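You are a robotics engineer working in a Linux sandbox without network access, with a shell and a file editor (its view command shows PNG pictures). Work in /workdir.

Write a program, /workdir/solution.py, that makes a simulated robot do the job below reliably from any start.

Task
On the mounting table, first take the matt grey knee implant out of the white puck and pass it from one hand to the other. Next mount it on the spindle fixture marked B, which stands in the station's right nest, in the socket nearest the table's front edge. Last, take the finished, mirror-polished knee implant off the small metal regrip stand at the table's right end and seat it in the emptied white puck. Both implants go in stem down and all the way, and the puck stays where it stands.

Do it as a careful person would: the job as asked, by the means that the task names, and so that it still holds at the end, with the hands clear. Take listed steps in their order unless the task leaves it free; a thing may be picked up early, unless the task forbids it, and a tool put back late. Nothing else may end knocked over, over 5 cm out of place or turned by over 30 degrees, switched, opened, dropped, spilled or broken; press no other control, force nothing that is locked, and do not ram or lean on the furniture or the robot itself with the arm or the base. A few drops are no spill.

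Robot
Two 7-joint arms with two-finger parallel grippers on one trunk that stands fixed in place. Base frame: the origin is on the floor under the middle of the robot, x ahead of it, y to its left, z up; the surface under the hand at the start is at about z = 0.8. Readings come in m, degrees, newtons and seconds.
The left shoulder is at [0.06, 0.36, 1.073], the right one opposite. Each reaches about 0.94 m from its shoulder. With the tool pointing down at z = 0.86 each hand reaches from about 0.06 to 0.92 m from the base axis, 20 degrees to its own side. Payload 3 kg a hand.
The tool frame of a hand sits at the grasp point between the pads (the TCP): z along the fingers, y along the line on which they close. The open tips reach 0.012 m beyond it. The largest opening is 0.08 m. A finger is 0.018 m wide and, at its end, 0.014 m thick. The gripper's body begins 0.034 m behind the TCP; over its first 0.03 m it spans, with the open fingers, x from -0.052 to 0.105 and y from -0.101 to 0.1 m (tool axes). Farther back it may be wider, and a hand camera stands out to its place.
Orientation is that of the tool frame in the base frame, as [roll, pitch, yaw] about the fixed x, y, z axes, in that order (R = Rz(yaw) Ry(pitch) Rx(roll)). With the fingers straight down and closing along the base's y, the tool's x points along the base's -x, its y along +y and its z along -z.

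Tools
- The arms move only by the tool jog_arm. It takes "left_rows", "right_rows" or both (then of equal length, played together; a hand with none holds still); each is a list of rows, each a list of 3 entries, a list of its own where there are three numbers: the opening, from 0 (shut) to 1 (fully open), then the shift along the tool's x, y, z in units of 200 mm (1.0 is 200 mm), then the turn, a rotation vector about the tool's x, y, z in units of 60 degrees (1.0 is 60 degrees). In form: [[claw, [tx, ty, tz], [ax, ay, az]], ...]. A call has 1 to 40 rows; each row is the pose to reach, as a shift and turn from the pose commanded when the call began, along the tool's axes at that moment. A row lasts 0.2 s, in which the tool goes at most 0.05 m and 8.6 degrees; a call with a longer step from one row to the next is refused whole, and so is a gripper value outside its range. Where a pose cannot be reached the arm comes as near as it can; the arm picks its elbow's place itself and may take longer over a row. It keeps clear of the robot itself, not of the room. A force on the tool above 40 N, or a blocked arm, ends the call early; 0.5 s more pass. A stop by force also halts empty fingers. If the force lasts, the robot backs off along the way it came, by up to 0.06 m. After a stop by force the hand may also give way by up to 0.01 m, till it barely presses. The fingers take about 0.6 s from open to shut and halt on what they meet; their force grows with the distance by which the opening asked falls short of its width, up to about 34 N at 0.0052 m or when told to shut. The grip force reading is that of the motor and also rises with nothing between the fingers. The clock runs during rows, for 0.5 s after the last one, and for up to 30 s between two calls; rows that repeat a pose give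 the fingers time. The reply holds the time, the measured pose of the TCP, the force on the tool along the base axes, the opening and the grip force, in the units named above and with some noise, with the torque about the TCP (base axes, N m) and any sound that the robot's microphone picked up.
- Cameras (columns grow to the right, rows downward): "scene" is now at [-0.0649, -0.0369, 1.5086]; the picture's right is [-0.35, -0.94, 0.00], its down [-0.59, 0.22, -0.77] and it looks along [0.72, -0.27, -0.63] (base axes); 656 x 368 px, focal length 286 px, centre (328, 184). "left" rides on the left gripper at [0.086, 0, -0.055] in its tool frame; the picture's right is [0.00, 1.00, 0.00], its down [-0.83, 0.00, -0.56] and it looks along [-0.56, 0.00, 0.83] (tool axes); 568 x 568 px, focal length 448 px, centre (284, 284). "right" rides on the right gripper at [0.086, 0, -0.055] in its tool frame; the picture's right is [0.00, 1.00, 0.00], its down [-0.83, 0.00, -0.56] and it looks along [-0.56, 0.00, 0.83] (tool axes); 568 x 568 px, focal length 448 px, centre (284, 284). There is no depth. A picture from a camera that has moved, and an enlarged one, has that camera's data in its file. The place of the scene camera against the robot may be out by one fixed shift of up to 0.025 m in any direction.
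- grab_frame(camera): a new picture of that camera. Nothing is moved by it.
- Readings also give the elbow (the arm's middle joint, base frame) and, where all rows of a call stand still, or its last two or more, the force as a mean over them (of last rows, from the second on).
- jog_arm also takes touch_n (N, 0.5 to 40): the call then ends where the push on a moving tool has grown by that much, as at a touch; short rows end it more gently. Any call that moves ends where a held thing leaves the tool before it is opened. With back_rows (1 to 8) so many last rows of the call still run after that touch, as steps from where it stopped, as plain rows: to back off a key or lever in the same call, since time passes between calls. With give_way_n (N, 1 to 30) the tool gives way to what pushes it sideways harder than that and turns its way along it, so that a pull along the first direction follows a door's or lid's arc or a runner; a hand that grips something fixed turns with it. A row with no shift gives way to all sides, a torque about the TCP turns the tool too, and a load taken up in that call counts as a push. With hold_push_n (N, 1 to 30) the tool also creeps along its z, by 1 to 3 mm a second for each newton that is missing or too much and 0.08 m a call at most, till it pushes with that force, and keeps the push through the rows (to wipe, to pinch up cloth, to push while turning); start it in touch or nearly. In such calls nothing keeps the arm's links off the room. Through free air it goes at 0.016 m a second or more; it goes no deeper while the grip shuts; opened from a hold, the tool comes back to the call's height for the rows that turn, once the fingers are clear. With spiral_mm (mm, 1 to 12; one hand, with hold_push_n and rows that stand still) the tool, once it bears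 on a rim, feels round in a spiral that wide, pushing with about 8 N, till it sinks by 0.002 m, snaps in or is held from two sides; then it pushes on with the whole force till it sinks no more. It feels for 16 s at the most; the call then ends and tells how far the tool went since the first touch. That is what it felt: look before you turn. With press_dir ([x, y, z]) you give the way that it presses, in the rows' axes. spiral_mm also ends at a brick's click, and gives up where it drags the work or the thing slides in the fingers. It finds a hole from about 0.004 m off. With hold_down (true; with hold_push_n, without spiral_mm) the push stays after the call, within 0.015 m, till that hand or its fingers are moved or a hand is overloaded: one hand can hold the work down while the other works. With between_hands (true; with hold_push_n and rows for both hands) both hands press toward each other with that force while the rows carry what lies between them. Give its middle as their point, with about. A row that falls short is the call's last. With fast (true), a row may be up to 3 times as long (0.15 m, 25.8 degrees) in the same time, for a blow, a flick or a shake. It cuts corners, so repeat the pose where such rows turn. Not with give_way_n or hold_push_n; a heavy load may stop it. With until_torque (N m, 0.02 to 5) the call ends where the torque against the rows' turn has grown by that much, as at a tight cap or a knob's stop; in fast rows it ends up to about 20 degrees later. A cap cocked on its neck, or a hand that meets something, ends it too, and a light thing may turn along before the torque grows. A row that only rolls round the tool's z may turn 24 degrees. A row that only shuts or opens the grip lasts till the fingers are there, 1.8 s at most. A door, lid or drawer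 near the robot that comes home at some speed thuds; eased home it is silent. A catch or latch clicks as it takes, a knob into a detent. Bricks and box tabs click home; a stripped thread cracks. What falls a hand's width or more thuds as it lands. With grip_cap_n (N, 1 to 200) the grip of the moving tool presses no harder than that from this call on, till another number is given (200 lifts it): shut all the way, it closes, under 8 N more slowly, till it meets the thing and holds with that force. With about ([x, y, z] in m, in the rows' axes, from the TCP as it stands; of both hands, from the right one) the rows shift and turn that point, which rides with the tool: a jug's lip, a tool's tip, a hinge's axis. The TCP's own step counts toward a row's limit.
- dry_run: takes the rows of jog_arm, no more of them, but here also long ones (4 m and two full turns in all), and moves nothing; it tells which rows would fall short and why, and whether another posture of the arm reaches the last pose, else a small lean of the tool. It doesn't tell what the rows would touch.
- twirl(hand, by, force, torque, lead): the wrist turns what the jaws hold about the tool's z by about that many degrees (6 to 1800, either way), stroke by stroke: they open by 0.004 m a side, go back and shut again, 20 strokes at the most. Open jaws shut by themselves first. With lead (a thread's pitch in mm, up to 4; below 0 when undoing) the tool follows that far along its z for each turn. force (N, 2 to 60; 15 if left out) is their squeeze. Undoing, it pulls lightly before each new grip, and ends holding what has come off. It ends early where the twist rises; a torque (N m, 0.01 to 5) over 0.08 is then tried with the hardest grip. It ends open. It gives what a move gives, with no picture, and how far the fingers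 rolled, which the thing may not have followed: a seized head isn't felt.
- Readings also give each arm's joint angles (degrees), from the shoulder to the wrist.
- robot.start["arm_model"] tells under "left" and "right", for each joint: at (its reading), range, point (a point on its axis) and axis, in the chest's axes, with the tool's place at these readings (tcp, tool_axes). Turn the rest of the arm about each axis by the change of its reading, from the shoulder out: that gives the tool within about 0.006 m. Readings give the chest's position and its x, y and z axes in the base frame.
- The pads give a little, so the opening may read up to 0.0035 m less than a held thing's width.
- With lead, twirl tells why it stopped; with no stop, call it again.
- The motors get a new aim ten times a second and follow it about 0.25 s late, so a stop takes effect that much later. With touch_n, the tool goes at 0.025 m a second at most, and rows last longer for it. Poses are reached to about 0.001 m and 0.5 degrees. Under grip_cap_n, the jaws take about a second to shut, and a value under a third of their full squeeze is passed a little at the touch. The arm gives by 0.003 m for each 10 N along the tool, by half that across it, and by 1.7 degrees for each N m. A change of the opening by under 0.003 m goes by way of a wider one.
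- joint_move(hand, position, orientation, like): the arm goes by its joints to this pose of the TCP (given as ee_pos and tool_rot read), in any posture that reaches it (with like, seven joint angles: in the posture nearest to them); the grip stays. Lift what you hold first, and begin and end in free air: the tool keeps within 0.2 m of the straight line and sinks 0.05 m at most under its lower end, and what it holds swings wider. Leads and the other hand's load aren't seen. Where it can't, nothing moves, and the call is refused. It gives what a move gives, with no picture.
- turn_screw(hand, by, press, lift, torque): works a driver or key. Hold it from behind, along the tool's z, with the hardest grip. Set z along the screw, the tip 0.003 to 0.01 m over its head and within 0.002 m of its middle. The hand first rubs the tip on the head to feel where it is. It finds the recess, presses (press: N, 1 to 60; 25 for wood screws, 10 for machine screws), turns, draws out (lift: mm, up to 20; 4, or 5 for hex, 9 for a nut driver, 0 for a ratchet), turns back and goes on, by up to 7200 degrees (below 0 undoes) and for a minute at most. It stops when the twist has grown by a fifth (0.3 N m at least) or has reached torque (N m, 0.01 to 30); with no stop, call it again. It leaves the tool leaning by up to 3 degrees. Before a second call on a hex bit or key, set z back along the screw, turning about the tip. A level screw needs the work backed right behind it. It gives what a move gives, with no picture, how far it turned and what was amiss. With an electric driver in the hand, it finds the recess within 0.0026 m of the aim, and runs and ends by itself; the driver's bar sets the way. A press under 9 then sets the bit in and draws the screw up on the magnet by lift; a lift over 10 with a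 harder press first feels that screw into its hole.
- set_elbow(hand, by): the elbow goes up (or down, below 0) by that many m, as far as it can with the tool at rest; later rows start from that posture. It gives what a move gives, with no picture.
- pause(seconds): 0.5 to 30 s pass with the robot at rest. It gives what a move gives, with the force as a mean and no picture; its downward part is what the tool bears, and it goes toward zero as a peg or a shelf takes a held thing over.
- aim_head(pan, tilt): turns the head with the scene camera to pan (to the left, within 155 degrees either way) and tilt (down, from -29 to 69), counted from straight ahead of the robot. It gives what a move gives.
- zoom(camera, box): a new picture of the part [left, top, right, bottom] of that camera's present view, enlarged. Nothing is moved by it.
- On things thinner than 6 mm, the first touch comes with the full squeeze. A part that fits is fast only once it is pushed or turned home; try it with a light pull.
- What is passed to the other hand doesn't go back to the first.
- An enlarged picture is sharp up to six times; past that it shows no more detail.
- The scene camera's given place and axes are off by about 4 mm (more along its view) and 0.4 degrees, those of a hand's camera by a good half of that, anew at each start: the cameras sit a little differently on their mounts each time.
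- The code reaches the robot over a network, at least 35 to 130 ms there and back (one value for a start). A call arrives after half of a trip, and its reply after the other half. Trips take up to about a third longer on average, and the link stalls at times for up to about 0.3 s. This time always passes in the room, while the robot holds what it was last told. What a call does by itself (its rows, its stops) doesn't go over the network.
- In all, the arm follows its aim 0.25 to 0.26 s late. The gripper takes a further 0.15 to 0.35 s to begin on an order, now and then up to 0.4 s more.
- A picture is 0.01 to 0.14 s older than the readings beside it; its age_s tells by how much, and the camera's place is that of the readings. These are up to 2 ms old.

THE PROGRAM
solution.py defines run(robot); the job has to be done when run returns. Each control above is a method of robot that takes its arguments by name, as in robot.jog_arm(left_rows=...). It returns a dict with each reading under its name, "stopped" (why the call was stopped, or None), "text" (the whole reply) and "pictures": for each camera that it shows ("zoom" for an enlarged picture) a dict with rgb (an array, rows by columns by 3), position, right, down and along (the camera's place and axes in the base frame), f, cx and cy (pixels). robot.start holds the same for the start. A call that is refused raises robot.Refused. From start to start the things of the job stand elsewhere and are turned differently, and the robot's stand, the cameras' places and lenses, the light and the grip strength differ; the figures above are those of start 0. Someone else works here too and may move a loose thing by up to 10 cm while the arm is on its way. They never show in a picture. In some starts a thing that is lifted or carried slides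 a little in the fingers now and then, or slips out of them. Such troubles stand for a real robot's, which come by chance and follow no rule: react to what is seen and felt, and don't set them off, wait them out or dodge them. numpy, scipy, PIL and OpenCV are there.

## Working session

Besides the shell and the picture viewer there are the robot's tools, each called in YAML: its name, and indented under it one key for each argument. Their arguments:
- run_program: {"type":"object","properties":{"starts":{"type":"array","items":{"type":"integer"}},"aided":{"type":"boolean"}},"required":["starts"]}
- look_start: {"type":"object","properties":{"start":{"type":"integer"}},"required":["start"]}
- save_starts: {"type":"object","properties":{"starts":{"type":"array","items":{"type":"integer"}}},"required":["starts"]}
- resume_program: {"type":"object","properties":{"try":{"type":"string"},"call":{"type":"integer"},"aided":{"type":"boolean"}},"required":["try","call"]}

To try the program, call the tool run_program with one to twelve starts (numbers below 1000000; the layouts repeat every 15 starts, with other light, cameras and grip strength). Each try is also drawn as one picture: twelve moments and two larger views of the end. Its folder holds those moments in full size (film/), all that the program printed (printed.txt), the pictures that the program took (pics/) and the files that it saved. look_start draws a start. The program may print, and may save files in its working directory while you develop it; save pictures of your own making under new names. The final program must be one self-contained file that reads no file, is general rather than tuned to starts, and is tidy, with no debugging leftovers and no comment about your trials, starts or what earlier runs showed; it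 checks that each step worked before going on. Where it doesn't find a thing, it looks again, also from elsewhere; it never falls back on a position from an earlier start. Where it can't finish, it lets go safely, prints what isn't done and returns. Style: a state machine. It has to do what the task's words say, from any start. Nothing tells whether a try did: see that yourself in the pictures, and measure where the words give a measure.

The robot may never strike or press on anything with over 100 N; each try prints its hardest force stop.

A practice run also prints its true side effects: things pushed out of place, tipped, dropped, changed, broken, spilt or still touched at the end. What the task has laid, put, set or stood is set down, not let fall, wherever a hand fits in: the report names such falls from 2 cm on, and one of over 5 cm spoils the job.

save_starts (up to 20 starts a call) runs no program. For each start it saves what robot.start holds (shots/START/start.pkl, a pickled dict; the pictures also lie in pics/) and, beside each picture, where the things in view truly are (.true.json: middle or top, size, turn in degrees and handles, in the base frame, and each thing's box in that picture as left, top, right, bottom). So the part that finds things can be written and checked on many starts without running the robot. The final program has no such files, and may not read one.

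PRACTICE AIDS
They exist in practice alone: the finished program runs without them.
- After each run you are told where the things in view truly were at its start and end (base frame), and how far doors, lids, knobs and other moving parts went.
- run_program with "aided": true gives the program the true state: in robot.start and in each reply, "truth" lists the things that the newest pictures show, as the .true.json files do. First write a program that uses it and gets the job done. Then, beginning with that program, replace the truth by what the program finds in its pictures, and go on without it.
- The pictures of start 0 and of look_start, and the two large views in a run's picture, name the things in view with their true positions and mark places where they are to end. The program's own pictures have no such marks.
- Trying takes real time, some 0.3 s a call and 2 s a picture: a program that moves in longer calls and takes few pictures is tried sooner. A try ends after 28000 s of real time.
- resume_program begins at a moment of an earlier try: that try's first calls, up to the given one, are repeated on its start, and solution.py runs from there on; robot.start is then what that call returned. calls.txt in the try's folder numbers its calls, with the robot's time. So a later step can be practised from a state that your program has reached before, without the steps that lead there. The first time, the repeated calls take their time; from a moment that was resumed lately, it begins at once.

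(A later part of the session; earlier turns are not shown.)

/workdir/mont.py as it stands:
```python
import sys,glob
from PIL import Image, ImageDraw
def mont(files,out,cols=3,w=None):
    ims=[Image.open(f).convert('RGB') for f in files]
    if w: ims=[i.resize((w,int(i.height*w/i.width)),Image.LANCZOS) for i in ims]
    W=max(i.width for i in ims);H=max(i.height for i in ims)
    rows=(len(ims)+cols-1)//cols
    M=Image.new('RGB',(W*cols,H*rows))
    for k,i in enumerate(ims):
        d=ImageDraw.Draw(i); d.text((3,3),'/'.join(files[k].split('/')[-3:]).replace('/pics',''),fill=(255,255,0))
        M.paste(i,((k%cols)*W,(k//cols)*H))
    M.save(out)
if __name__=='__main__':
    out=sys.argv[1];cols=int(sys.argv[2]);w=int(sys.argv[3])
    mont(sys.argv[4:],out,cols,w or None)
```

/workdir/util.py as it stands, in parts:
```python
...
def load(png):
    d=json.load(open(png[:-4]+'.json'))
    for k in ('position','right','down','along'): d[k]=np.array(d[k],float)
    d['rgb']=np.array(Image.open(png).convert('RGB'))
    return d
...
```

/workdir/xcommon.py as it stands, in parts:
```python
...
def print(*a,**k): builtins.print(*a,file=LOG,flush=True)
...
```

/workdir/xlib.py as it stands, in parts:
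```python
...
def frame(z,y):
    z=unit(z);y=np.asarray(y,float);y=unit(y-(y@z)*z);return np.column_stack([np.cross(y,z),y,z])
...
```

run_program:
  starts: [0,1,2,9,11]
  aided: true

```text
start 0: the program ran to its end; ended at 94 s after 44 calls; force stops 0; side effects: casting is still touched; picture: runs/019_start0/film.png
truly, at the start (base frame, m): matt knee implant middle [0.53, -0.3, 0.859], turned -90.0 degrees; fixture B socket 1 top [0.845, -0.01, 1.03], turned -110.0 degrees; polished knee implant middle [0.695, -0.65, 1.029], turned -30.0 degrees; white puck socket top [0.53, -0.3, 0.82], turned -90.0 degrees; spindle fixture middle [0.9, -0.01, 1.19], turned -90.0 degrees
truly, at the end (base frame, m): matt knee implant middle [0.633, 0.028, 1.107], turned -99.0 degrees; fixture B socket 1 top [0.845, -0.01, 1.03], turned -110.0 degrees; white puck socket top [0.53, -0.3, 0.82], turned -90.0 degrees; spindle fixture middle [0.9, -0.01, 1.19], turned -90.0 degrees; catch tray middle [0.695, -0.02, 0.807], turned -90.0 degrees; right turning nest middle [0.9, -0.01, 0.959], turned to -0.0 degrees (shut 0.0, open 360.0); spindle fixture middle [0.9, 0.31, 1.19], turned -90.0 degrees; catch tray middle [0.695, 0.3, 0.807], turned -90.0 degrees; left turning nest middle [0.9, 0.31, 0.959], turned to 0.0 degrees (shut 0.0, open 360.0); carrier puck middle [0.53, -0.3, 0.823], turned -90.0 degrees
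truly, parts that move: right turning nest turns from 0 (shut) to 360 (open) degrees: -0 at the start, -0 to -0 on the way, -0 at the end; left turning nest turns from 0 (shut) to 360 (open) degrees: 0 at the start, 0 to 0 on the way, 0 at the end; right table drawer slides from 0 (shut) to 380 (open) mm: 0 at the start, 0 to 0 on the way, 0 at the end
there [ 0.2 -0.1 24.4] t0 g0.0461 None
took [-11.2  -0.1   1.3] t0 g0.0114
clear 40.1 [-11.6   0.5   1.1] t0 g0.0113
19 85.0 [-7.2 -0.1  3.9] t8 g0.0113

start 1: the program ran to its end; ended at 99 s after 44 calls; force stops 0; side effects: casting is still touched; picture: runs/019_start1/film.png
truly, at the start (base frame, m): matt knee implant middle [0.465, -0.3, 0.859], turned -90.0 degrees; fixture B socket 1 top [0.795, -0.01, 1.03], turned -110.0 degrees; polished knee implant middle [0.645, -0.65, 1.029], turned -30.0 degrees; white puck socket top [0.465, -0.3, 0.82], turned -90.0 degrees
truly, at the end (base frame, m): matt knee implant middle [0.583, 0.029, 1.105], turned -100.0 degrees; fixture B socket 1 top [0.795, -0.01, 1.03], turned -110.0 degrees; polished knee implant middle [0.645, -0.65, 1.029], turned -30.0 degrees; white puck socket top [0.465, -0.3, 0.82], turned -90.0 degrees; spindle fixture middle [0.85, -0.01, 1.19], turned -90.0 degrees; catch tray middle [0.63, -0.02, 0.807], turned -90.0 degrees; right turning nest middle [0.85, -0.01, 0.959], turned to -0.0 degrees (shut 0.0, open 360.0); spindle fixture middle [0.85, 0.31, 1.19], turned -90.0 degrees; catch tray middle [0.63, 0.3, 0.807], turned -90.0 degrees; left turning nest middle [0.85, 0.31, 0.959], turned to 0.0 degrees (shut 0.0, open 360.0)
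truly, parts that move: right turning nest turns from 0 (shut) to 360 (open) degrees: -0 at the start, -0 to -0 on the way, -0 at the end; left turning nest turns from 0 (shut) to 360 (open) degrees: 0 at the start, 0 to 0 on the way, 0 at the end; right table drawer slides from 0 (shut) to 380 (open) mm: 0 at the start, 0 to 0 on the way, 0 at the end
there [ 0.2 -0.3 24.3] t0 g0.0457 None
took [-11.9   0.1   2.6] t0 g0.0111
clear 39.9 [-12.5  -0.4   2.6] t0 g0.0111
9 64.1 [-9.5 -0.3  3.3] t4 g0.0111  
14 76.6 [-7.8 -0.1  3.7] t7 g0.0111  
20 91.3 [-5.7 -0.2  4.1] t13 g0.0112  
23 99.0 [-4.2  0.4  4.7] t15 g0.0115

start 2: the program ran to its end; ended at 97 s after 44 calls; force stops 0; side effects: casting is still touched; picture: runs/019_start2/film.png
truly, at the start (base frame, m): matt knee implant middle [0.578, -0.3, 0.859], turned -90.0 degrees; fixture B socket 1 top [0.795, -0.01, 1.03], turned -110.0 degrees; polished knee implant middle [0.645, -0.65, 1.029], turned -30.0 degrees; white puck socket top [0.578, -0.3, 0.82], turned -90.0 degrees
truly, at the end (base frame, m): matt knee implant middle [0.582, 0.028, 1.106], turned -100.0 degrees; fixture B socket 1 top [0.795, -0.01, 1.03], turned -110.0 degrees; polished knee implant middle [0.645, -0.65, 1.029], turned -30.0 degrees; white puck socket top [0.578, -0.3, 0.82], turned -90.0 degrees; spindle fixture middle [0.85, -0.01, 1.19], turned -90.0 degrees; right turning nest middle [0.85, -0.01, 0.959], turned to -0.0 degrees (shut 0.0, open 360.0); catch tray middle [0.743, -0.02, 0.807], turned -90.0 degrees; spindle fixture middle [0.85, 0.31, 1.19], turned -90.0 degrees; left turning nest middle [0.85, 0.31, 0.959], turned to 0.0 degrees (shut 0.0, open 360.0); catch tray middle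 [0.743, 0.3, 0.807], turned -90.0 degrees; carrier puck middle [0.578, -0.3, 0.823], turned -90.0 degrees
truly, parts that move: right turning nest turns from 0 (shut) to 360 (open) degrees: -0 at the start, -0 to -0 on the way, -0 at the end; left turning nest turns from 0 (shut) to 360 (open) degrees: 0 at the start, 0 to 0 on the way, 0 at the end; right table drawer slides from 0 (shut) to 380 (open) mm: 0 at the start, 0 to 0 on the way, 0 at the end
there [-0.   0.1 23.6] t0 g0.0458 None
took [-12.4   0.4   2. ] t0 g0.0112
clear 39.0 [-12.4   0.1   1.8] t0 g0.0112
7 58.0 [-7.   0.4  3.7] t8 g0.0112

start 9: the program ran to its end; ended at 96 s after 44 calls; force stops 0; side effects: casting is still touched; picture: runs/019_start9/film.png
truly, at the start (base frame, m): matt knee implant middle [0.411, -0.3, 0.859], turned -90.0 degrees; fixture B socket 1 top [0.745, -0.01, 1.03], turned -110.0 degrees; polished knee implant middle [0.578, -0.666, 1.029], turned 133.0 degrees; white puck socket top [0.411, -0.3, 0.82], turned -90.0 degrees
truly, at the end (base frame, m): matt knee implant middle [0.532, 0.027, 1.104], turned -100.0 degrees; fixture B socket 1 top [0.745, -0.01, 1.03], turned -110.0 degrees; polished knee implant middle [0.578, -0.666, 1.029], turned 133.0 degrees; white puck socket top [0.411, -0.3, 0.82], turned -90.0 degrees; spindle fixture middle [0.8, -0.01, 1.19], turned -90.0 degrees; catch tray middle [0.576, -0.02, 0.807], turned -90.0 degrees; right turning nest middle [0.8, -0.01, 0.959], turned to -0.0 degrees (shut 0.0, open 360.0); spindle fixture middle [0.8, 0.31, 1.19], turned -90.0 degrees; left turning nest middle [0.8, 0.31, 0.959], turned to 0.0 degrees (shut 0.0, open 360.0)
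truly, parts that move: right turning nest turns from 0 (shut) to 360 (open) degrees: -0 at the start, -0 to -0 on the way, -0 at the end; left turning nest turns from 0 (shut) to 360 (open) degrees: 0 at the start, 0 to 0 on the way, 0 at the end; right table drawer slides from 0 (shut) to 380 (open) mm: 0 at the start, 0 to 0 on the way, 0 at the end
there [-0.5  0.3 23.8] t0 g0.0457 None
took [-12.8  -0.2   1.8] t1 g0.0117
clear 38.9 [-12.4   0.1   1.8] t0 g0.0117
1 43.2 [-9.6  0.5  3. ] t4 g0.0117  
9 62.4 [-7.5  0.3  2.9] t6 g0.0117

start 11: the program ran to its end; ended at 99 s after 44 calls; force stops 0; side effects: casting is still touched; picture: runs/019_start11/film.png
truly, at the start (base frame, m): matt knee implant middle [0.454, -0.3, 0.859], turned -90.0 degrees; fixture B socket 1 top [0.795, -0.01, 1.03], turned -110.0 degrees; polished knee implant middle [0.645, -0.65, 1.029], turned -30.0 degrees; white puck socket top [0.454, -0.3, 0.82], turned -90.0 degrees
truly, at the end (base frame, m): matt knee implant middle [0.583, 0.027, 1.103], turned -100.0 degrees; fixture B socket 1 top [0.795, -0.01, 1.03], turned -110.0 degrees; polished knee implant middle [0.645, -0.65, 1.029], turned -30.0 degrees; white puck socket top [0.454, -0.3, 0.82], turned -90.0 degrees; spindle fixture middle [0.85, -0.01, 1.19], turned -90.0 degrees; catch tray middle [0.619, -0.02, 0.807], turned -90.0 degrees; right turning nest middle [0.85, -0.01, 0.959], turned to -0.0 degrees (shut 0.0, open 360.0); catch tray middle [0.619, 0.3, 0.807], turned -90.0 degrees; spindle fixture middle [0.85, 0.31, 1.19], turned -90.0 degrees; left turning nest middle [0.85, 0.31, 0.959], turned to 0.0 degrees (shut 0.0, open 360.0)
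truly, parts that move: right turning nest turns from 0 (shut) to 360 (open) degrees: -0 at the start, -0 to -0 on the way, -0 at the end; left turning nest turns from 0 (shut) to 360 (open) degrees: 0 at the start, 0 to 0 on the way, 0 at the end; right table drawer slides from 0 (shut) to 380 (open) mm: 0 at the start, 0 to 0 on the way, 0 at the end
there [-0.   0.2 24. ] t0 g0.0459 None
took [-12.7  -0.3   1.8] t0 g0.0115
clear 40.3 [-13.1  -0.1   2. ] t0 g0.0114
4 52.0 [-7.6 -0.2  3.6] t7 g0.0115  
13 73.9 [-3.9 -0.5  4.2] t17 g0.0116
```

```bash
cd /workdir
python3 mont.py tmp/a.png 5 400 runs/005_start0/pics/*_zoom.png runs/006_start0/pics/0{05,08,11,15,18}_zoom.png runs/008_start9/pics/0{05,08,12,15,19}_zoom.png; python3 - <<'EOF'
from util import *
import glob
for f in sorted(glob.glob('runs/005_start0/pics/*_zoom.png')):
    p=load(f);d=p['position']-[0.53,-0.3,0.88];print(f[-12:],round(np.degrees(np.arctan2(d[1],d[0]))),round(np.degrees(np.arcsin(d[2]/np.linalg.norm(d)))),round(np.linalg.norm(d),3),p['f'])
EOF
```

```text
007_zoom.png 152 88 0.199 1128.1
010_zoom.png -179 47 0.225 1240.4
014_zoom.png 135 42 0.224 1229.6
017_zoom.png 91 36 0.228 1240.4
021_zoom.png -180 53 0.244 1342.0
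024_zoom.png -135 31 0.229 1238.6
028_zoom.png -90 31 0.218 1180.0
031_zoom.png -45 36 0.217 1183.3
035_zoom.png -5 41 0.215 1182.7
038_zoom.png -90 54 0.286 1558.4
```

View /workdir/tmp/a.png

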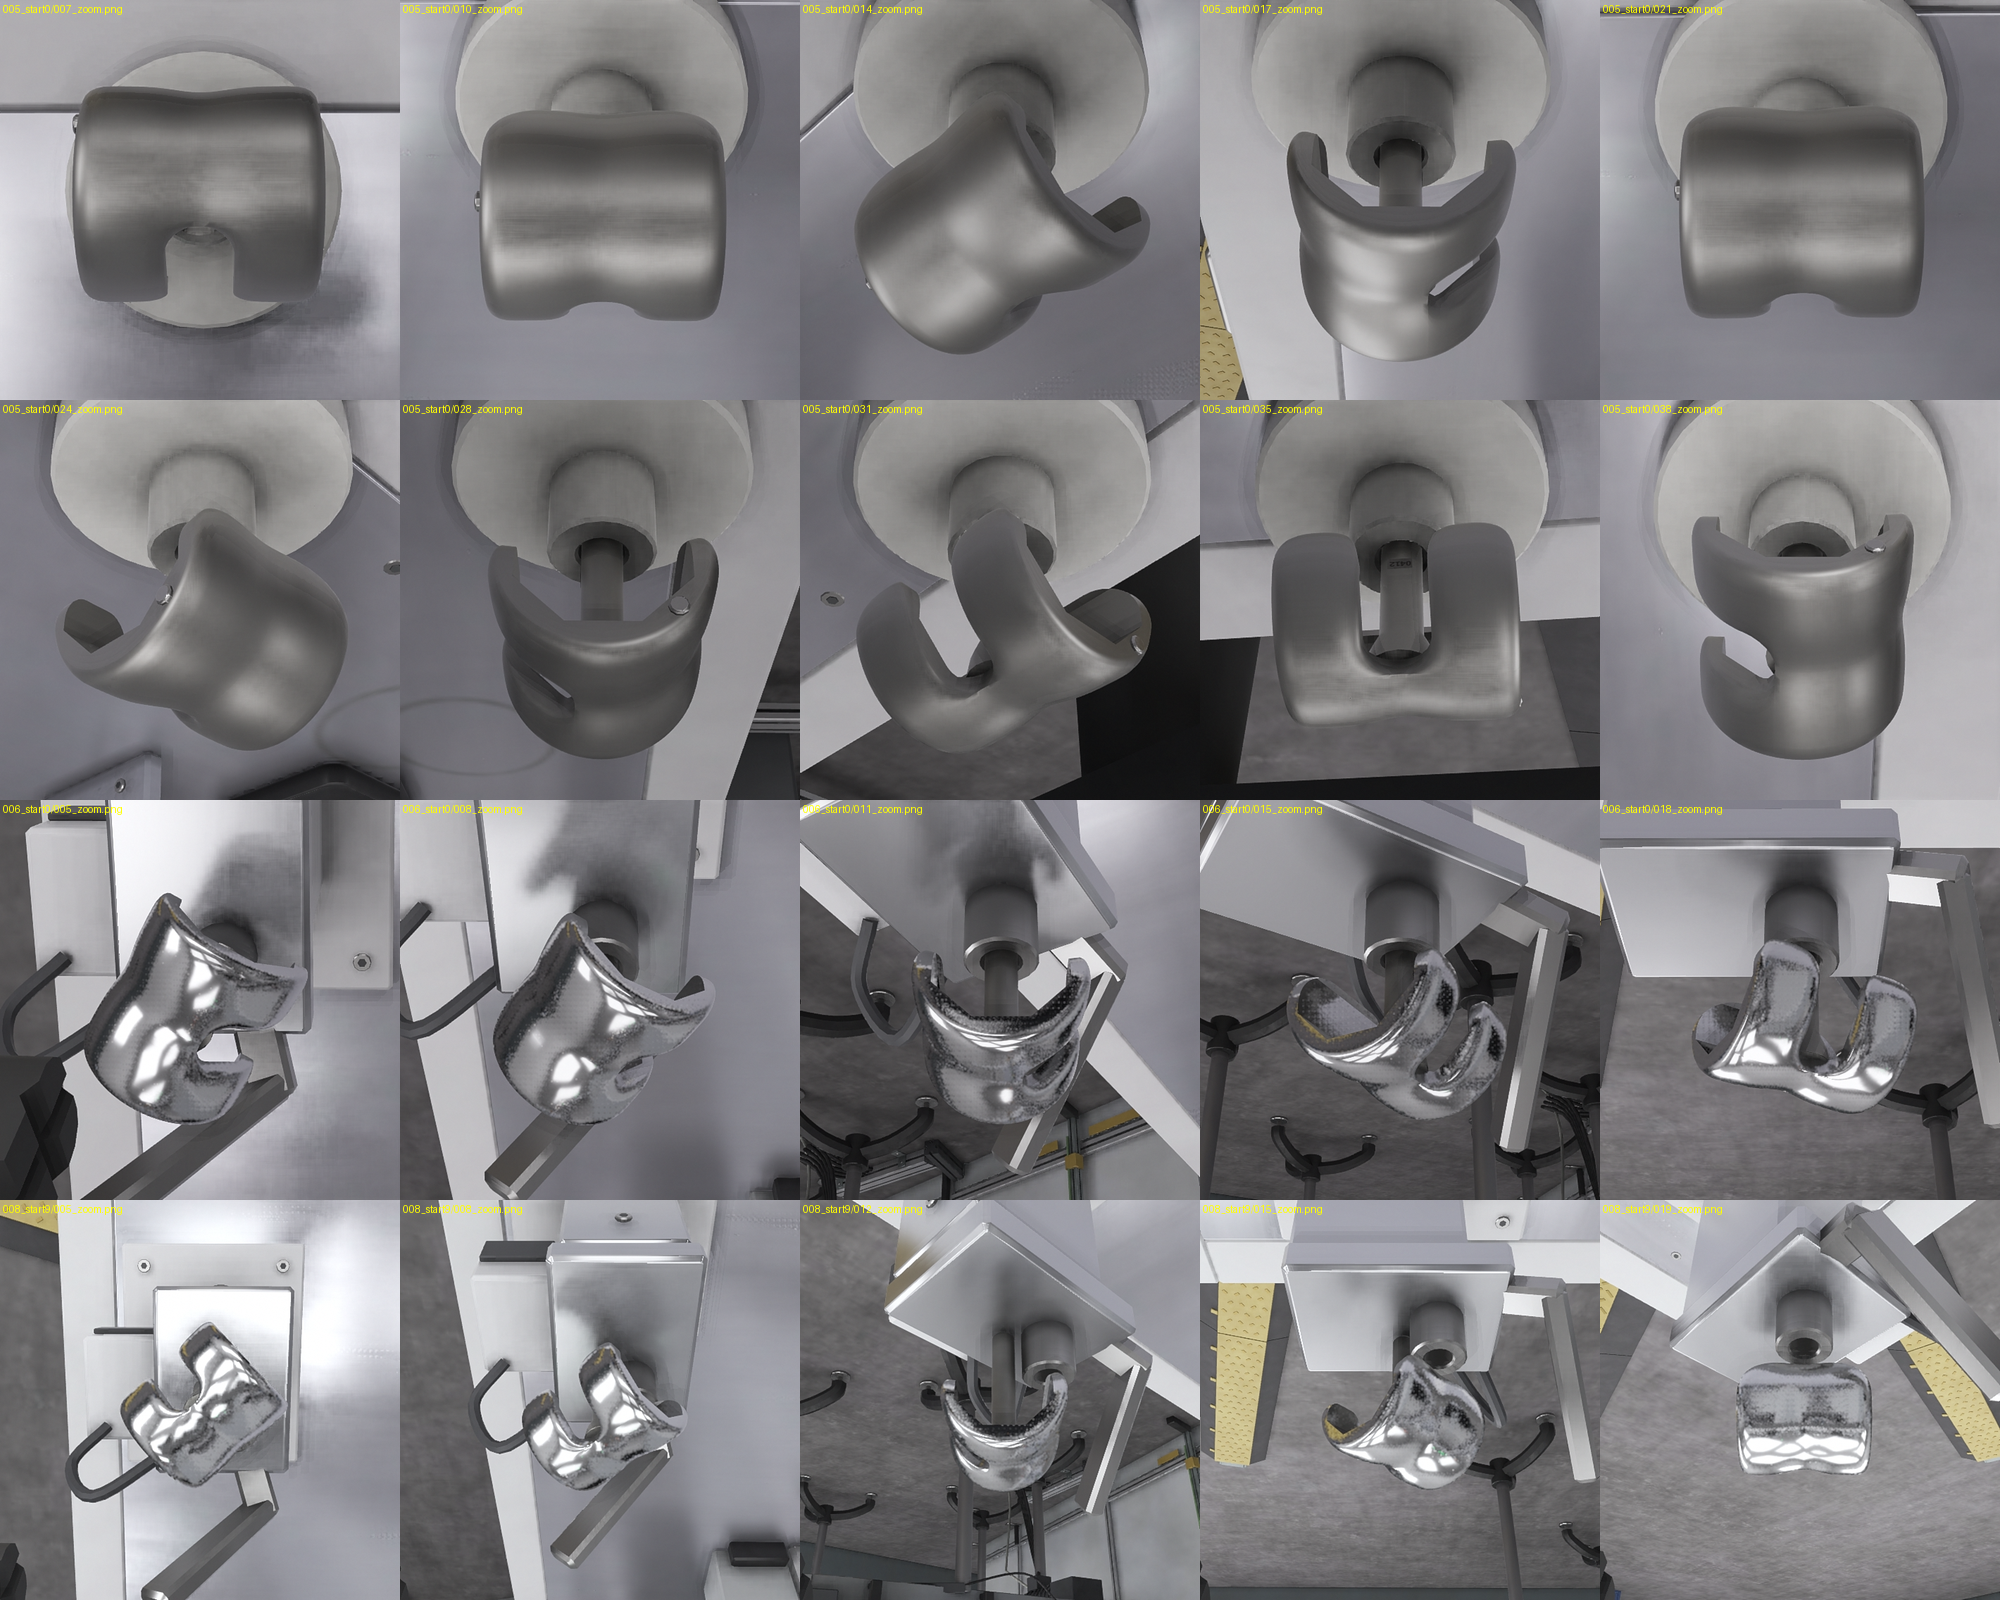

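```bash
mkdir -p /workdir/src && cd /workdir && cat > src/a_head.py <<'EOF'
"""Mount the matt knee implant on fixture B and seat the polished one in the white puck.

The right hand hooks its pads under an implant's top plate, so that the implant hangs on
them. The left hand takes the matt implant over by its stem and mounts it from the front.
Things are found by laying the outlines of simple 3-D models over the pictures' edges.
Lengths are in metres and angles in degrees, in the base frame unless stated otherwise.
"""
from collections import namedtuple

import cv2
import numpy as np
from scipy.spatial.transform import Rotation

MM = 0.001
UP = np.array([0.0, 0.0, 1.0])


# ------------------------------------------------------------------ geometry

def unit(v):
    v = np.asarray(v, float)
    return v / (np.linalg.norm(v, axis=-1, keepdims=True) + 1e-12)


def turn(vector):
    """Rotation matrix of a rotation vector given in degrees."""
    return Rotation.from_rotvec(vector, degrees=True).as_matrix()


def turn_of(matrix):
    """Rotation vector, in degrees, of a rotation matrix."""
    return Rotation.from_matrix(matrix).as_rotvec(degrees=True)


def heading(azimuth, elevation=0.0):
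    a, e = np.radians([azimuth, elevation])
    return np.array([np.cos(a) * np.cos(e), np.sin(a) * np.cos(e), np.sin(e)])


def azimuth_of(v):
    return float(np.degrees(np.arctan2(v[1], v[0])))


def wrap(angle):
    return (angle + 180.0) % 360.0 - 180.0


class Pose(namedtuple("Pose", "p R")):
    """A frame: its origin p and its axes, the columns of R."""

    def __matmul__(self, other):
        return Pose(self.p + self.R @ other.p, self.R @ other.R)

    def inverse(self):
        return Pose(-self.R.T @ self.p, self.R.T)

    def place(self, points):
        return np.asarray(points) @ self.R.T + self.p

    def local(self, points):
        return (np.asarray(points) - self.p) @ self.R

    def shifted(self, by):
        return Pose(self.p + by, self.R)

    @property
    def yaw(self):
        return azimuth_of(self.R[:, 0])

    @property
    def lean(self):
        return float(np.degrees(np.arccos(np.clip(self.R[2, 2], -1, 1))))


def upright(p, yaw=0.0):
    return Pose(np.array(p, float), turn(UP * yaw))


def gap_between(a, b):
    """Distance and angle between two poses."""
    return np.linalg.norm(a.p - b.p), np.linalg.norm(turn_of(a.R.T @ b.R))


def tool_axes(azimuth, tilt=0.0):
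    """Axes of a hand that comes from an azimuth, tilted from the vertical, camera outermost."""
    z, x = -heading(azimuth, 90 - tilt), heading(azimuth, -tilt)
    return np.column_stack([x, np.cross(z, x), z])
EOF
cat > src/b_models.py <<'EOF'


# ------------------------------------------------------------------ models
# A part gives its edges as seen from an eye (points and directions), and tells which
# points lie inside it, so that hidden edges can be left out.

class Turned:
    """An upright turned part: (radius, height) pairs in mm, from the bottom up."""

    def __init__(self, profile, rings=(), at=(0, 0), step=2.0):
        self.r, self.z = np.array(profile, float).T * MM
        self.at = np.array([*at, 0]) * MM
        self.sides = np.arange(self.z[0] + step * MM / 2, self.z[-1], step * MM)
        points, along = [np.zeros((0, 3))], [np.zeros((0, 3))]
        for r, z in rings:
            a = np.linspace(0, 2 * np.pi, max(16, int(2 * np.pi * r / step)), endpoint=False)
            points.append(np.column_stack([r * np.cos(a), r * np.sin(a), z + 0 * a]) * MM)
            along.append(np.column_stack([-np.sin(a), np.cos(a), 0 * a]))
        self.rings = np.vstack(points), np.vstack(along)

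    def edges(self, eye):
        eye = eye - self.at
        z = self.sides
        r = np.interp(z, self.z, self.r)
        slope = (np.interp(z + 1e-5, self.z, self.r) - r) / 1e-5
        cosine = (r + slope * (eye[2] - z)) / np.hypot(eye[0], eye[1])
        seen = np.abs(cosine) < 0.95
        points, along = [self.rings[0]], [self.rings[1]]
        for side in (-1, 1):
            a = np.arctan2(eye[1], eye[0]) + side * np.arccos(cosine[seen])
            out = np.column_stack([np.cos(a), np.sin(a), 0 * a])
            points.append(out * r[seen, None] + UP * z[seen, None])
            along.append(out * slope[seen, None] + UP)
        return np.vstack(points) + self.at, np.vstack(along)

    def holds(self, p):
        p = p - self.at
        limit = np.interp(p[..., 2], self.z, self.r, left=0, right=0)
        return np.hypot(p[..., 0], p[..., 1]) < limit - 0.2 * MM


class Shell:
    """The implant's C-shaped shell: two mirrored bands swept round a level axis.

    The origin is the stem's tip, z runs up the stem and y points to the notch. Each row
    gives, at an angle from the top, the band's inner and outer radius and the x of its
    inner and outer side, in mm.
    """

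    AXIS = 49.5 * MM
    ROWS = np.array([
        [-122, 25.0, 26.5, -6.0, 12.0],
        [-116, 23.6, 28.0, -8.0, 20.0],
        [-100, 21.3, 28.3, -8.0, 25.5],
        [-68, 22.6, 28.3, -8.0, 28.5],
        [-45, 20.8, 28.3, -8.0, 30.0],
        [-24, 22.0, 28.3, -8.0, 30.0],
        [0, 20.0, 28.5, -8.0, 30.0],
        [12, 20.5, 28.5, -3.0, 30.0],
        [24, 22.0, 28.5, 6.0, 30.0],
        [45, 20.8, 28.5, 8.0, 29.5],
        [68, 22.6, 28.5, 8.0, 28.5],
        [98, 21.2, 28.3, 8.0, 27.0],
        [106, 22.0, 26.5, 11.0, 24.0],
    ])
    ROUND = 7.0, 2.5

    def __init__(self):
        knots = self.ROWS[:, 0]
        angle = np.interp(np.arange(4 * len(knots) - 3) / 4, np.arange(len(knots)), knots)
        inner, outer, left, right = (v[:, None] for v in self.band(angle))
        t = np.linspace(0, np.pi, 19)
        across = np.sign(np.cos(t)) * np.abs(np.cos(t)) ** (2 / self.ROUND[0])
        across = np.r_[np.interp(np.arange(37) / 2, np.arange(19), across), np.linspace(-1, 1, 13)[1:-1]]
        rise = np.where(np.arange(48) < 37, 1 - np.abs(across) ** self.ROUND[0], 0) ** (1 / self.ROUND[1])
        r, a = inner + (outer - inner) * rise, np.radians(angle)[:, None]
        x = (left + right + (right - left) * across) / 2
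        grid = np.stack([x, r * np.sin(a), self.AXIS + r * np.cos(a)], -1)
        normal = np.cross(np.gradient(grid, axis=0), np.roll(grid, -1, 1) - np.roll(grid, 1, 1))
        self.grids = [(grid * m, unit(normal) * m) for m in ([1, 1, 1], [-1, 1, 1])]

    def band(self, angle):
        return [np.interp(angle, self.ROWS[:, 0], column) * MM for column in self.ROWS.T[1:]]

    def edges(self, eye):
        points, along = [], []
        for grid, normal in self.grids:
            facing = np.sum(normal * unit(eye - grid), -1)
            for axis in (0, 1):
                next_grid, next_normal, next_facing = (np.roll(v, -1, axis) for v in (grid, normal, facing))
                rim = facing * next_facing < 0
                rim[-1] &= axis == 1
                share = (facing[rim] / (facing[rim] - next_facing[rim]))[:, None]
                p = grid[rim] + share * (next_grid[rim] - grid[rim])
                points.append(p)
                along.append(np.cross(normal[rim] + share * (next_normal[rim] - normal[rim]), eye - p))
            for end in (0, -1):
                points.append(grid[end, :37])
                along.append(np.gradient(grid[end, :37], axis=0))
        points, along = np.vstack(points), np.vstack(along)
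        spread = np.unique(np.floor(points / (2.5 * MM)) @ [1, 1e2, 1e4], return_index=True)[1]
        return points[spread], along[spread]

    def holds(self, p):
        y, z = p[..., 1], p[..., 2] - self.AXIS
        angle = np.degrees(np.arctan2(y, z))
        inner, outer, left, right = self.band(angle)
        across = np.abs(2 * np.abs(p[..., 0]) - left - right) / (right - left)
        rise = (np.hypot(y, z) - inner) / (outer - inner)
        within = (angle > self.ROWS[0, 0]) & (angle < self.ROWS[-1, 0]) & (rise > 0.03)
        return within & (across ** self.ROUND[0] + np.abs(rise) ** self.ROUND[1] < 0.96)


class Model:
    """Parts that make up a thing; depth is how far one of them can lie behind another."""

    def __init__(self, parts, depth, middle):
        self.parts = parts
        self.steps = np.geomspace(1 * MM, depth, 30)[:, None]
        self.middle = UP * middle

    def holds(self, p):
        return np.any([part.holds(p) for part in self.parts], axis=0)

    def edges(self, pose, eye, screens=()):
        """Edges seen from the eye, in the model's frame. Screens: (model, pose) that may hide them."""
        eye = pose.local(eye)
        points, along = map(np.vstack, zip(*(part.edges(eye) for part in self.parts)))
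        sight = unit(eye - points)[:, None]
        hidden = self.holds(points[:, None] + sight * self.steps).any(1)
        for model, place in screens:
            line = points[:, None] + sight * np.arange(1, 60)[:, None] * 2.5 * MM
            hidden |= model.holds(place.local(pose.place(line))).any(1)
        return points[~hidden], unit(along[~hidden])


STEM = Turned([(4.5, 0), (6, 1.5), (6, 58), (9, 69)], rings=[(4.5, 0)])
IMPLANT = Model([Shell(), STEM], 0.07, 0.055)
EOF
cat > src/c_vision.py <<'EOF'


# ------------------------------------------------------------------ vision

Fit = namedtuple("Fit", "pose score")


class View:
    """A picture, the pose of its camera (axes: right, down, along) and its edges."""

    def __init__(self, picture, offset=(0, 0, 0)):
        axes = np.column_stack([picture[k] for k in ("right", "down", "along")])
        axes = Rotation.from_matrix(axes).as_matrix()
        self.camera = Pose(np.array(picture["position"]) + axes @ offset, axes)
        self.f = picture["f"]
        self.centre = np.array([picture["cx"], picture["cy"]]) - 0.5
        grey = np.sqrt(np.asarray(picture["rgb"], np.float32).mean(2) + 8)
        self.size = np.array(grey.shape[::-1])
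        smooth = cv2.GaussianBlur(grey, (0, 0), 0.9)
        gx, gy = (cv2.Scharr(smooth, cv2.CV_32F, *d) / 32 for d in ((1, 0), (0, 1)))
        steep = np.hypot(gx, gy) + 1e-9
        gx, gy = gx / steep, gy / steep
        u, v = np.meshgrid(*(np.arange(n, dtype=np.float32) for n in self.size))
        ahead, behind = (cv2.remap(steep, u + s * gx, v + s * gy, cv2.INTER_LINEAR) for s in (1, -1))
        faint = 0.04 + 1.5 * np.percentile(steep, 30)
        weight = (steep >= ahead) * (steep > behind) * steep ** 2 / (steep ** 2 + faint ** 2)
        # Directions are kept with doubled angles: an edge counts whichever side is the brighter.
        self.edges = np.dstack([weight * (gx * gx - gy * gy), weight * 2 * gx * gy]).astype(np.float32)
        self.fields = {}

    def field(self, blur):
        """The edges, spread over some pixels; 1 on a clean edge."""
        level = round(2 * np.log2(max(blur, 1.0)))
        if level not in self.fields:
            blur = 2 ** (level / 2)
            field = cv2.GaussianBlur(self.edges, (0, 0), blur) * np.float32(2.5 * blur)
            self.fields[level] = field / (1 + np.sum(field ** 2, 2, keepdims=True) ** 2 / 2) ** 0.25
        return self.fields[level]

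    def project(self, points):
        p = self.camera.local(points)
        return self.centre + self.f * p[..., :2] / np.maximum(p[..., 2:], 0.01)

    def shows(self, points, margin=0):
        uv = self.project(points)
        return np.all((uv > margin) & (uv < self.size - 1 - margin), -1)

    def agreement(self, points, along, blur):
        """How well edges (candidates x points x 3) lie on the picture's; blur is in metres."""
        middle = points[len(points) // 2]
        du, dv = unit(self.project(middle + along * MM) - self.project(middle)).T
        distance = np.linalg.norm(middle.mean(0) - self.camera.p)
        found = cv2.remap(self.field(blur * self.f / distance), self.project(points).astype(np.float32),
                          None, cv2.INTER_LINEAR)
        return found.reshape(len(points), -1) @ np.column_stack([dv * dv - du * du, -2 * du * dv]).ravel()


def scan(model, views, middle, reach, step, yaws=(0,), keep=6):
    """The best upright places of a model on a level grid round a middle."""
    tile = 0.3 * min(np.linalg.norm(view.camera.p - middle) for view in views)
    count = int(np.ceil(2 * reach / tile))
    ticks = np.array_split(np.arange(-reach, reach + step / 2, step), count)
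    found = []
    for xs in ticks:
        for ys in ticks:
            shifts = np.stack(np.meshgrid(xs, ys, [0]), -1).reshape(-1, 3)
            centre = shifts.mean(0)
            for yaw in yaws:
                pose = upright(middle + centre, yaw)
                score = np.zeros(len(shifts))
                for view in views:
                    points, along = model.edges(pose, view.camera.p)
                    few = slice(None, None, 1 + len(points) // 120)
                    moved = pose.place(points[few]) + (shifts - centre)[:, None]
                    score += view.agreement(moved, along[few] @ pose.R.T, step / 2) / moved.shape[1]
                found += [(score[i], middle + shifts[i], yaw) for i in np.argsort(-score)[:8]]
    best = []
    for _, p, yaw in sorted(found, key=lambda f: -f[0]):
        if not any(np.linalg.norm(p - b.p) < 3 * step and abs(wrap(yaw - b.yaw)) < 25 for b in best):
            best.append(upright(p, yaw))
        if len(best) == keep:
            break
    return best


def refine(model, views, pose, shift, spin, screens=(), blur=None, rounds=12):
    """Fit a model near a pose by sampling ever more narrowly.

    shift and spin are the expected errors along and about the model's own axes.
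    """
    random = np.random.default_rng(0)
    prior = np.r_[shift, spin].astype(float)
    mean, spread = np.zeros(6), np.diag(prior ** 2)
    blur = blur or 0.5 * max(shift)

    def varied(changes):
        rotations = turn(changes[:, 3:])
        places = changes[:, :3] + model.middle - rotations @ model.middle
        return pose.place(places), pose.R @ rotations

    def rate(changes, outlines, width):
        places, rotations = varied(changes)
        total = np.zeros(len(changes))
        for view, points, along in outlines:
            moved = points @ rotations.transpose(0, 2, 1) + places[:, None]
            total += view.agreement(moved, along, width) / max(len(points), 30)
        return total / len(views)

    for i in range(rounds):
        if i % 4 == 0:
            now = Pose(*(v[0] for v in varied(mean[None])))
            outlines = []
            for view in views:
                points, along = model.edges(now, view.camera.p, screens)
                seen = view.shows(now.place(points), 3)
                if seen.any():
                    outlines.append((view, points[seen], along[seen] @ now.R.T))
        changes = random.multivariate_normal(mean, spread, 150, method="eigh")
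        stray = np.sum((changes / (prior + 1e-9)) ** 2, 1)
        best = changes[np.argsort(0.002 * stray - rate(changes, outlines, blur * 0.75 ** i))[:20]]
        spread = 0.35 * spread + 0.65 * (best - mean).T @ (best - mean) / len(best)
        mean = best.mean(0)
    return Fit(Pose(*(v[0] for v in varied(mean[None]))), float(rate(mean[None], outlines, 0)[0]))
EOF
cat > vt.py <<'EOF'
import glob,json,time,pickle,sys
from util import load
for f in ('a_head','b_models','c_vision'): exec(open('/workdir/src/%s.py'%f).read())
np.set_printoptions(precision=2,suppress=True,linewidth=170)
def V(f,off=(0,0,0)):
    p=load(f);v=View(p,np.array(off,float));v.rgb=p['rgb'];v.name=f;return v
def draw(v,items,zoom=1.0,crop=None,edges=False):
    im=v.rgb[...,::-1].copy()
    if edges: im=np.dstack([np.clip(np.hypot(*v.edges.transpose(2,0,1))*255,0,255).astype(np.uint8)]*3)
    o=np.zeros(2)
    if crop is not None:
        c,size=crop;uv=v.project(c);h=v.f*size/2/v.camera.local(c)[2];o=uv-h;zoom=zoom/(2*h)
        n=int(round(2*h*zoom));im=cv2.warpAffine(im,np.array([[zoom,0,-o[0]*zoom],[0,zoom,-o[1]*zoom]]),(n,n),flags=cv2.INTER_CUBIC)
    else:
        im=cv2.warpAffine(im,np.array([[zoom,0,0],[0,zoom,0]],float),tuple((v.size*zoom).astype(int)),flags=cv2.INTER_CUBIC)
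    cols=[(0,0,255),(0,255,0),(255,128,0),(0,255,255)]
    for k,it in enumerate(items):
        m,pose=it[:2];P,T=m.edges(pose,v.camera.p,it[2] if len(it)>2 else ())
        for u in (v.project(pose.place(P))-o)*zoom:
            if np.abs(u).max()<5000: cv2.circle(im,tuple(np.round(u*16).astype(int)),18,cols[k%4],-1,cv2.LINE_AA,4)
    cv2.putText(im,v.name[-30:],(3,12),0,0.4,(0,255,255),1)
    return im
def sheet(ims,cols,out='tmp/a.png'):
    h=max(i.shape[0] for i in ims);w=max(i.shape[1] for i in ims);rows=-(-len(ims)//cols)
    S=np.zeros((rows*h,cols*w,3),np.uint8)
    for k,i in enumerate(ims): S[k//cols*h:k//cols*h+i.shape[0],k%cols*w:k%cols*w+i.shape[1]]=i
    cv2.imwrite(out,S)
EOF
cat > t1.py <<'EOF'
exec(open('vt.py').read())
vs=[V(f) for f in sorted(glob.glob('runs/005_start0/pics/*_zoom.png'))]
P=upright([0.53,-0.3,0.82],-90)
t=time.time();f=refine(IMPLANT,vs,P,[.002]*3,[1,1,2]);print(time.time()-t,f.score,(f.pose.p-P.p)*1000,turn_of(P.R.T@f.pose.R))
sheet([draw(v,[(IMPLANT,f.pose)],500,(P.p+[0,0,.058],0.095)) for v in vs[:9] if '021' not in v.name],4)
EOF
python3 t1.py
```

```text
2.2734110355377197 0.24247398776063375 [-0.42 -0.01 -2.89] [ 0.5  -0.35 -0.44]
```

View /workdir/tmp/a.png

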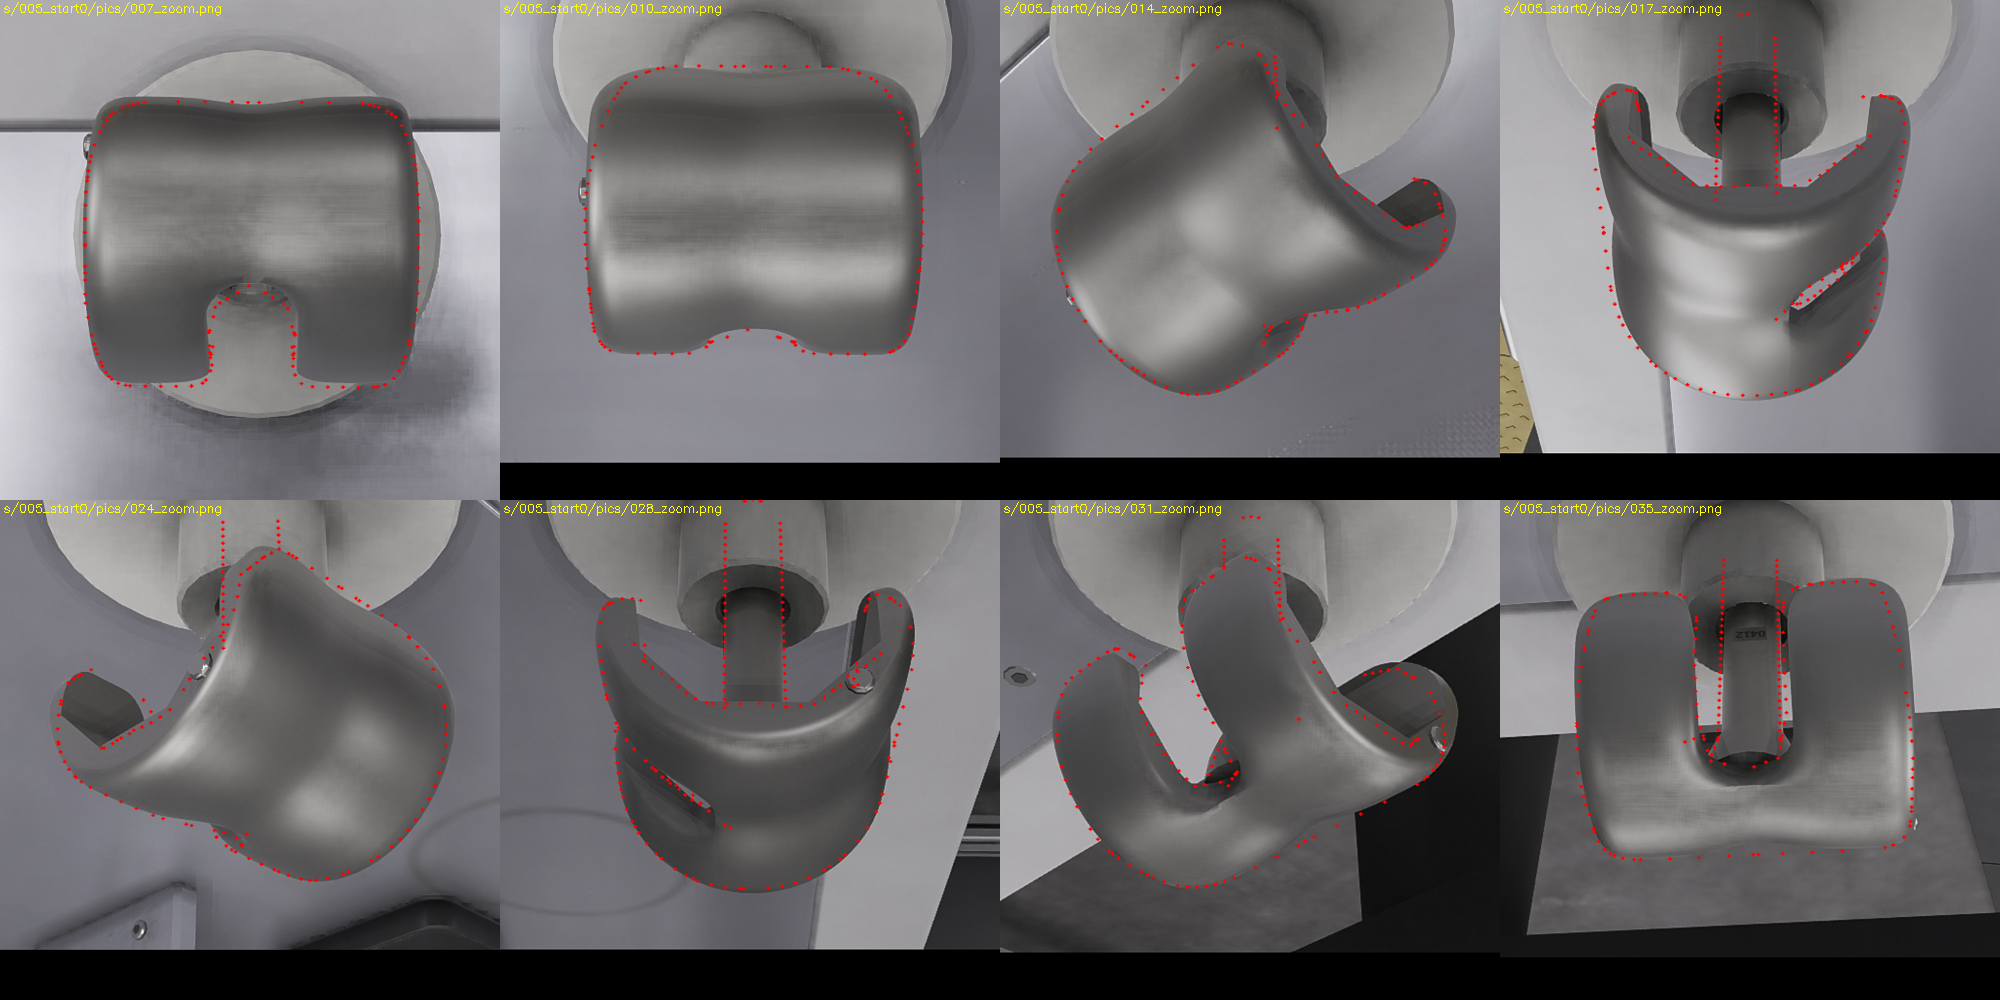

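```bash
cd /workdir && cat > t2.py <<'EOF'
exec(open('vt.py').read())
from scipy.spatial.transform import Rotation as Rot
ims=[]
acc=[]
for s in range(30):
    st=pickle.load(open(f'shots/{s}/start.pkl','rb'))
    for h in('left','right'):
        p=st['pictures'][h];T=Pose(np.array(st[h+'_ee_pos']),Rot.from_euler('xyz',st[h+'_tool_rot'],degrees=True).as_matrix())
        v=View(p);c=T.inverse()@v.camera
        acc.append([*(c.p*1000),*turn_of(c.R),v.f,*v.centre,st[h+'_finger_gap']*1000])
        if s<8 and h=='right':
            k=448/v.f*3;M=np.array([[k,0,-(v.centre[0]-290*v.f/448)*k],[0,k,-(v.centre[1]+95*v.f/448)*k]])
            ims.append(cv2.warpAffine(p['rgb'][...,::-1].copy(),M,(480,480),flags=cv2.INTER_CUBIC))
acc=np.array(acc);print(acc.mean(0),acc.std(0),acc.min(0),acc.max(0),sep='\n')
sheet(ims,4)
EOF
python3 t2.py
```

```text
[ 85.64  -0.01 -54.63 -26.81 -26.8   87.07 447.5  283.5  283.5   80.02]
[0.18 0.18 0.25 0.06 0.05 0.04 0.   0.   0.   0.15]
[ 85.1   -0.5  -55.1  -26.92 -26.93  86.94 447.5  283.5  283.5   79.7 ]
[ 86.     0.4  -54.1  -26.71 -26.67  87.16 447.5  283.5  283.5   80.4 ]
```

View /workdir/tmp/a.png

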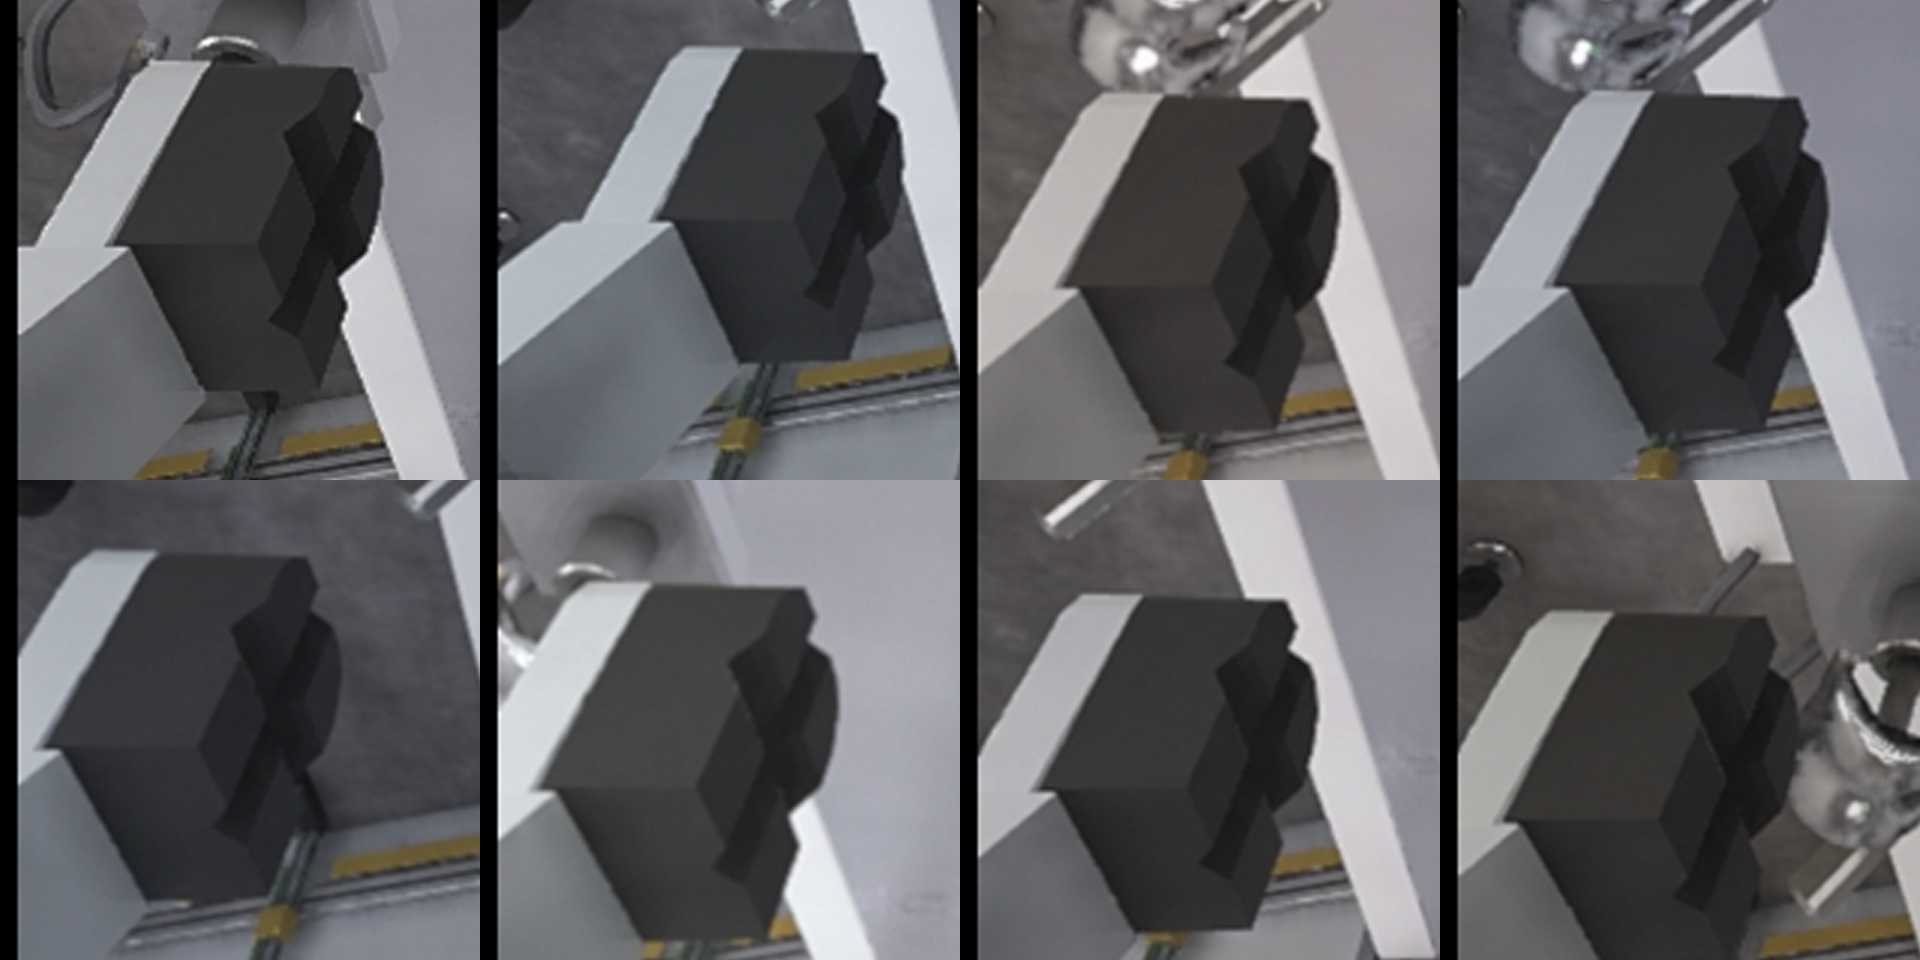

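```bash
cd /workdir && cat > t3.py <<'EOF'
exec(open('vt.py').read())
PUCK=Model([Turned([(46,0),(46,22),(14,22.1),(14,46)],rings=[(46,0),(46,22),(14,46),(7,46)])],0.09,0.03)
def sock(a): return Turned([(12.5,-40),(12.5,23)],rings=[(12.5,23),(7,23),(12.5,-8)],at=(55+55*np.cos(np.radians(a)),55*np.sin(np.radians(a))))
FIX=Model([sock(180),sock(60),sock(-60),Turned([(13,-40),(13,150),(42.5,150.1),(42.5,260)],rings=[(42.5,150)],at=(55,0),step=4),Turned([(85,-110),(85,-30)],rings=[(85,-30)],at=(55,0),step=5)],0.2,0)
P=upright([0.53,-0.3,0.8]);F=upright([0.845,-0.01,1.03])
ims=[]
for f in('024','028'):
    v=V(f'runs/005_start0/pics/0{int(f)-1}_right.png');ims.append(draw(v,[(PUCK,P)],640,(P.p+[0,0,.03],0.13)))
for f,c,sz in(('039_left',0.0,0.2),('046_left',0.0,0.12),('050_left',0.0,0.2),('046_left',0.14,0.42)):
    v=V(f'runs/006_start0/pics/{f}.png');ims.append(draw(v,[(FIX,F)],640,(F.p+[0.02,0,c],sz)))
sheet(ims,3)
EOF
python3 t3.py
```

```text
(no output)
```

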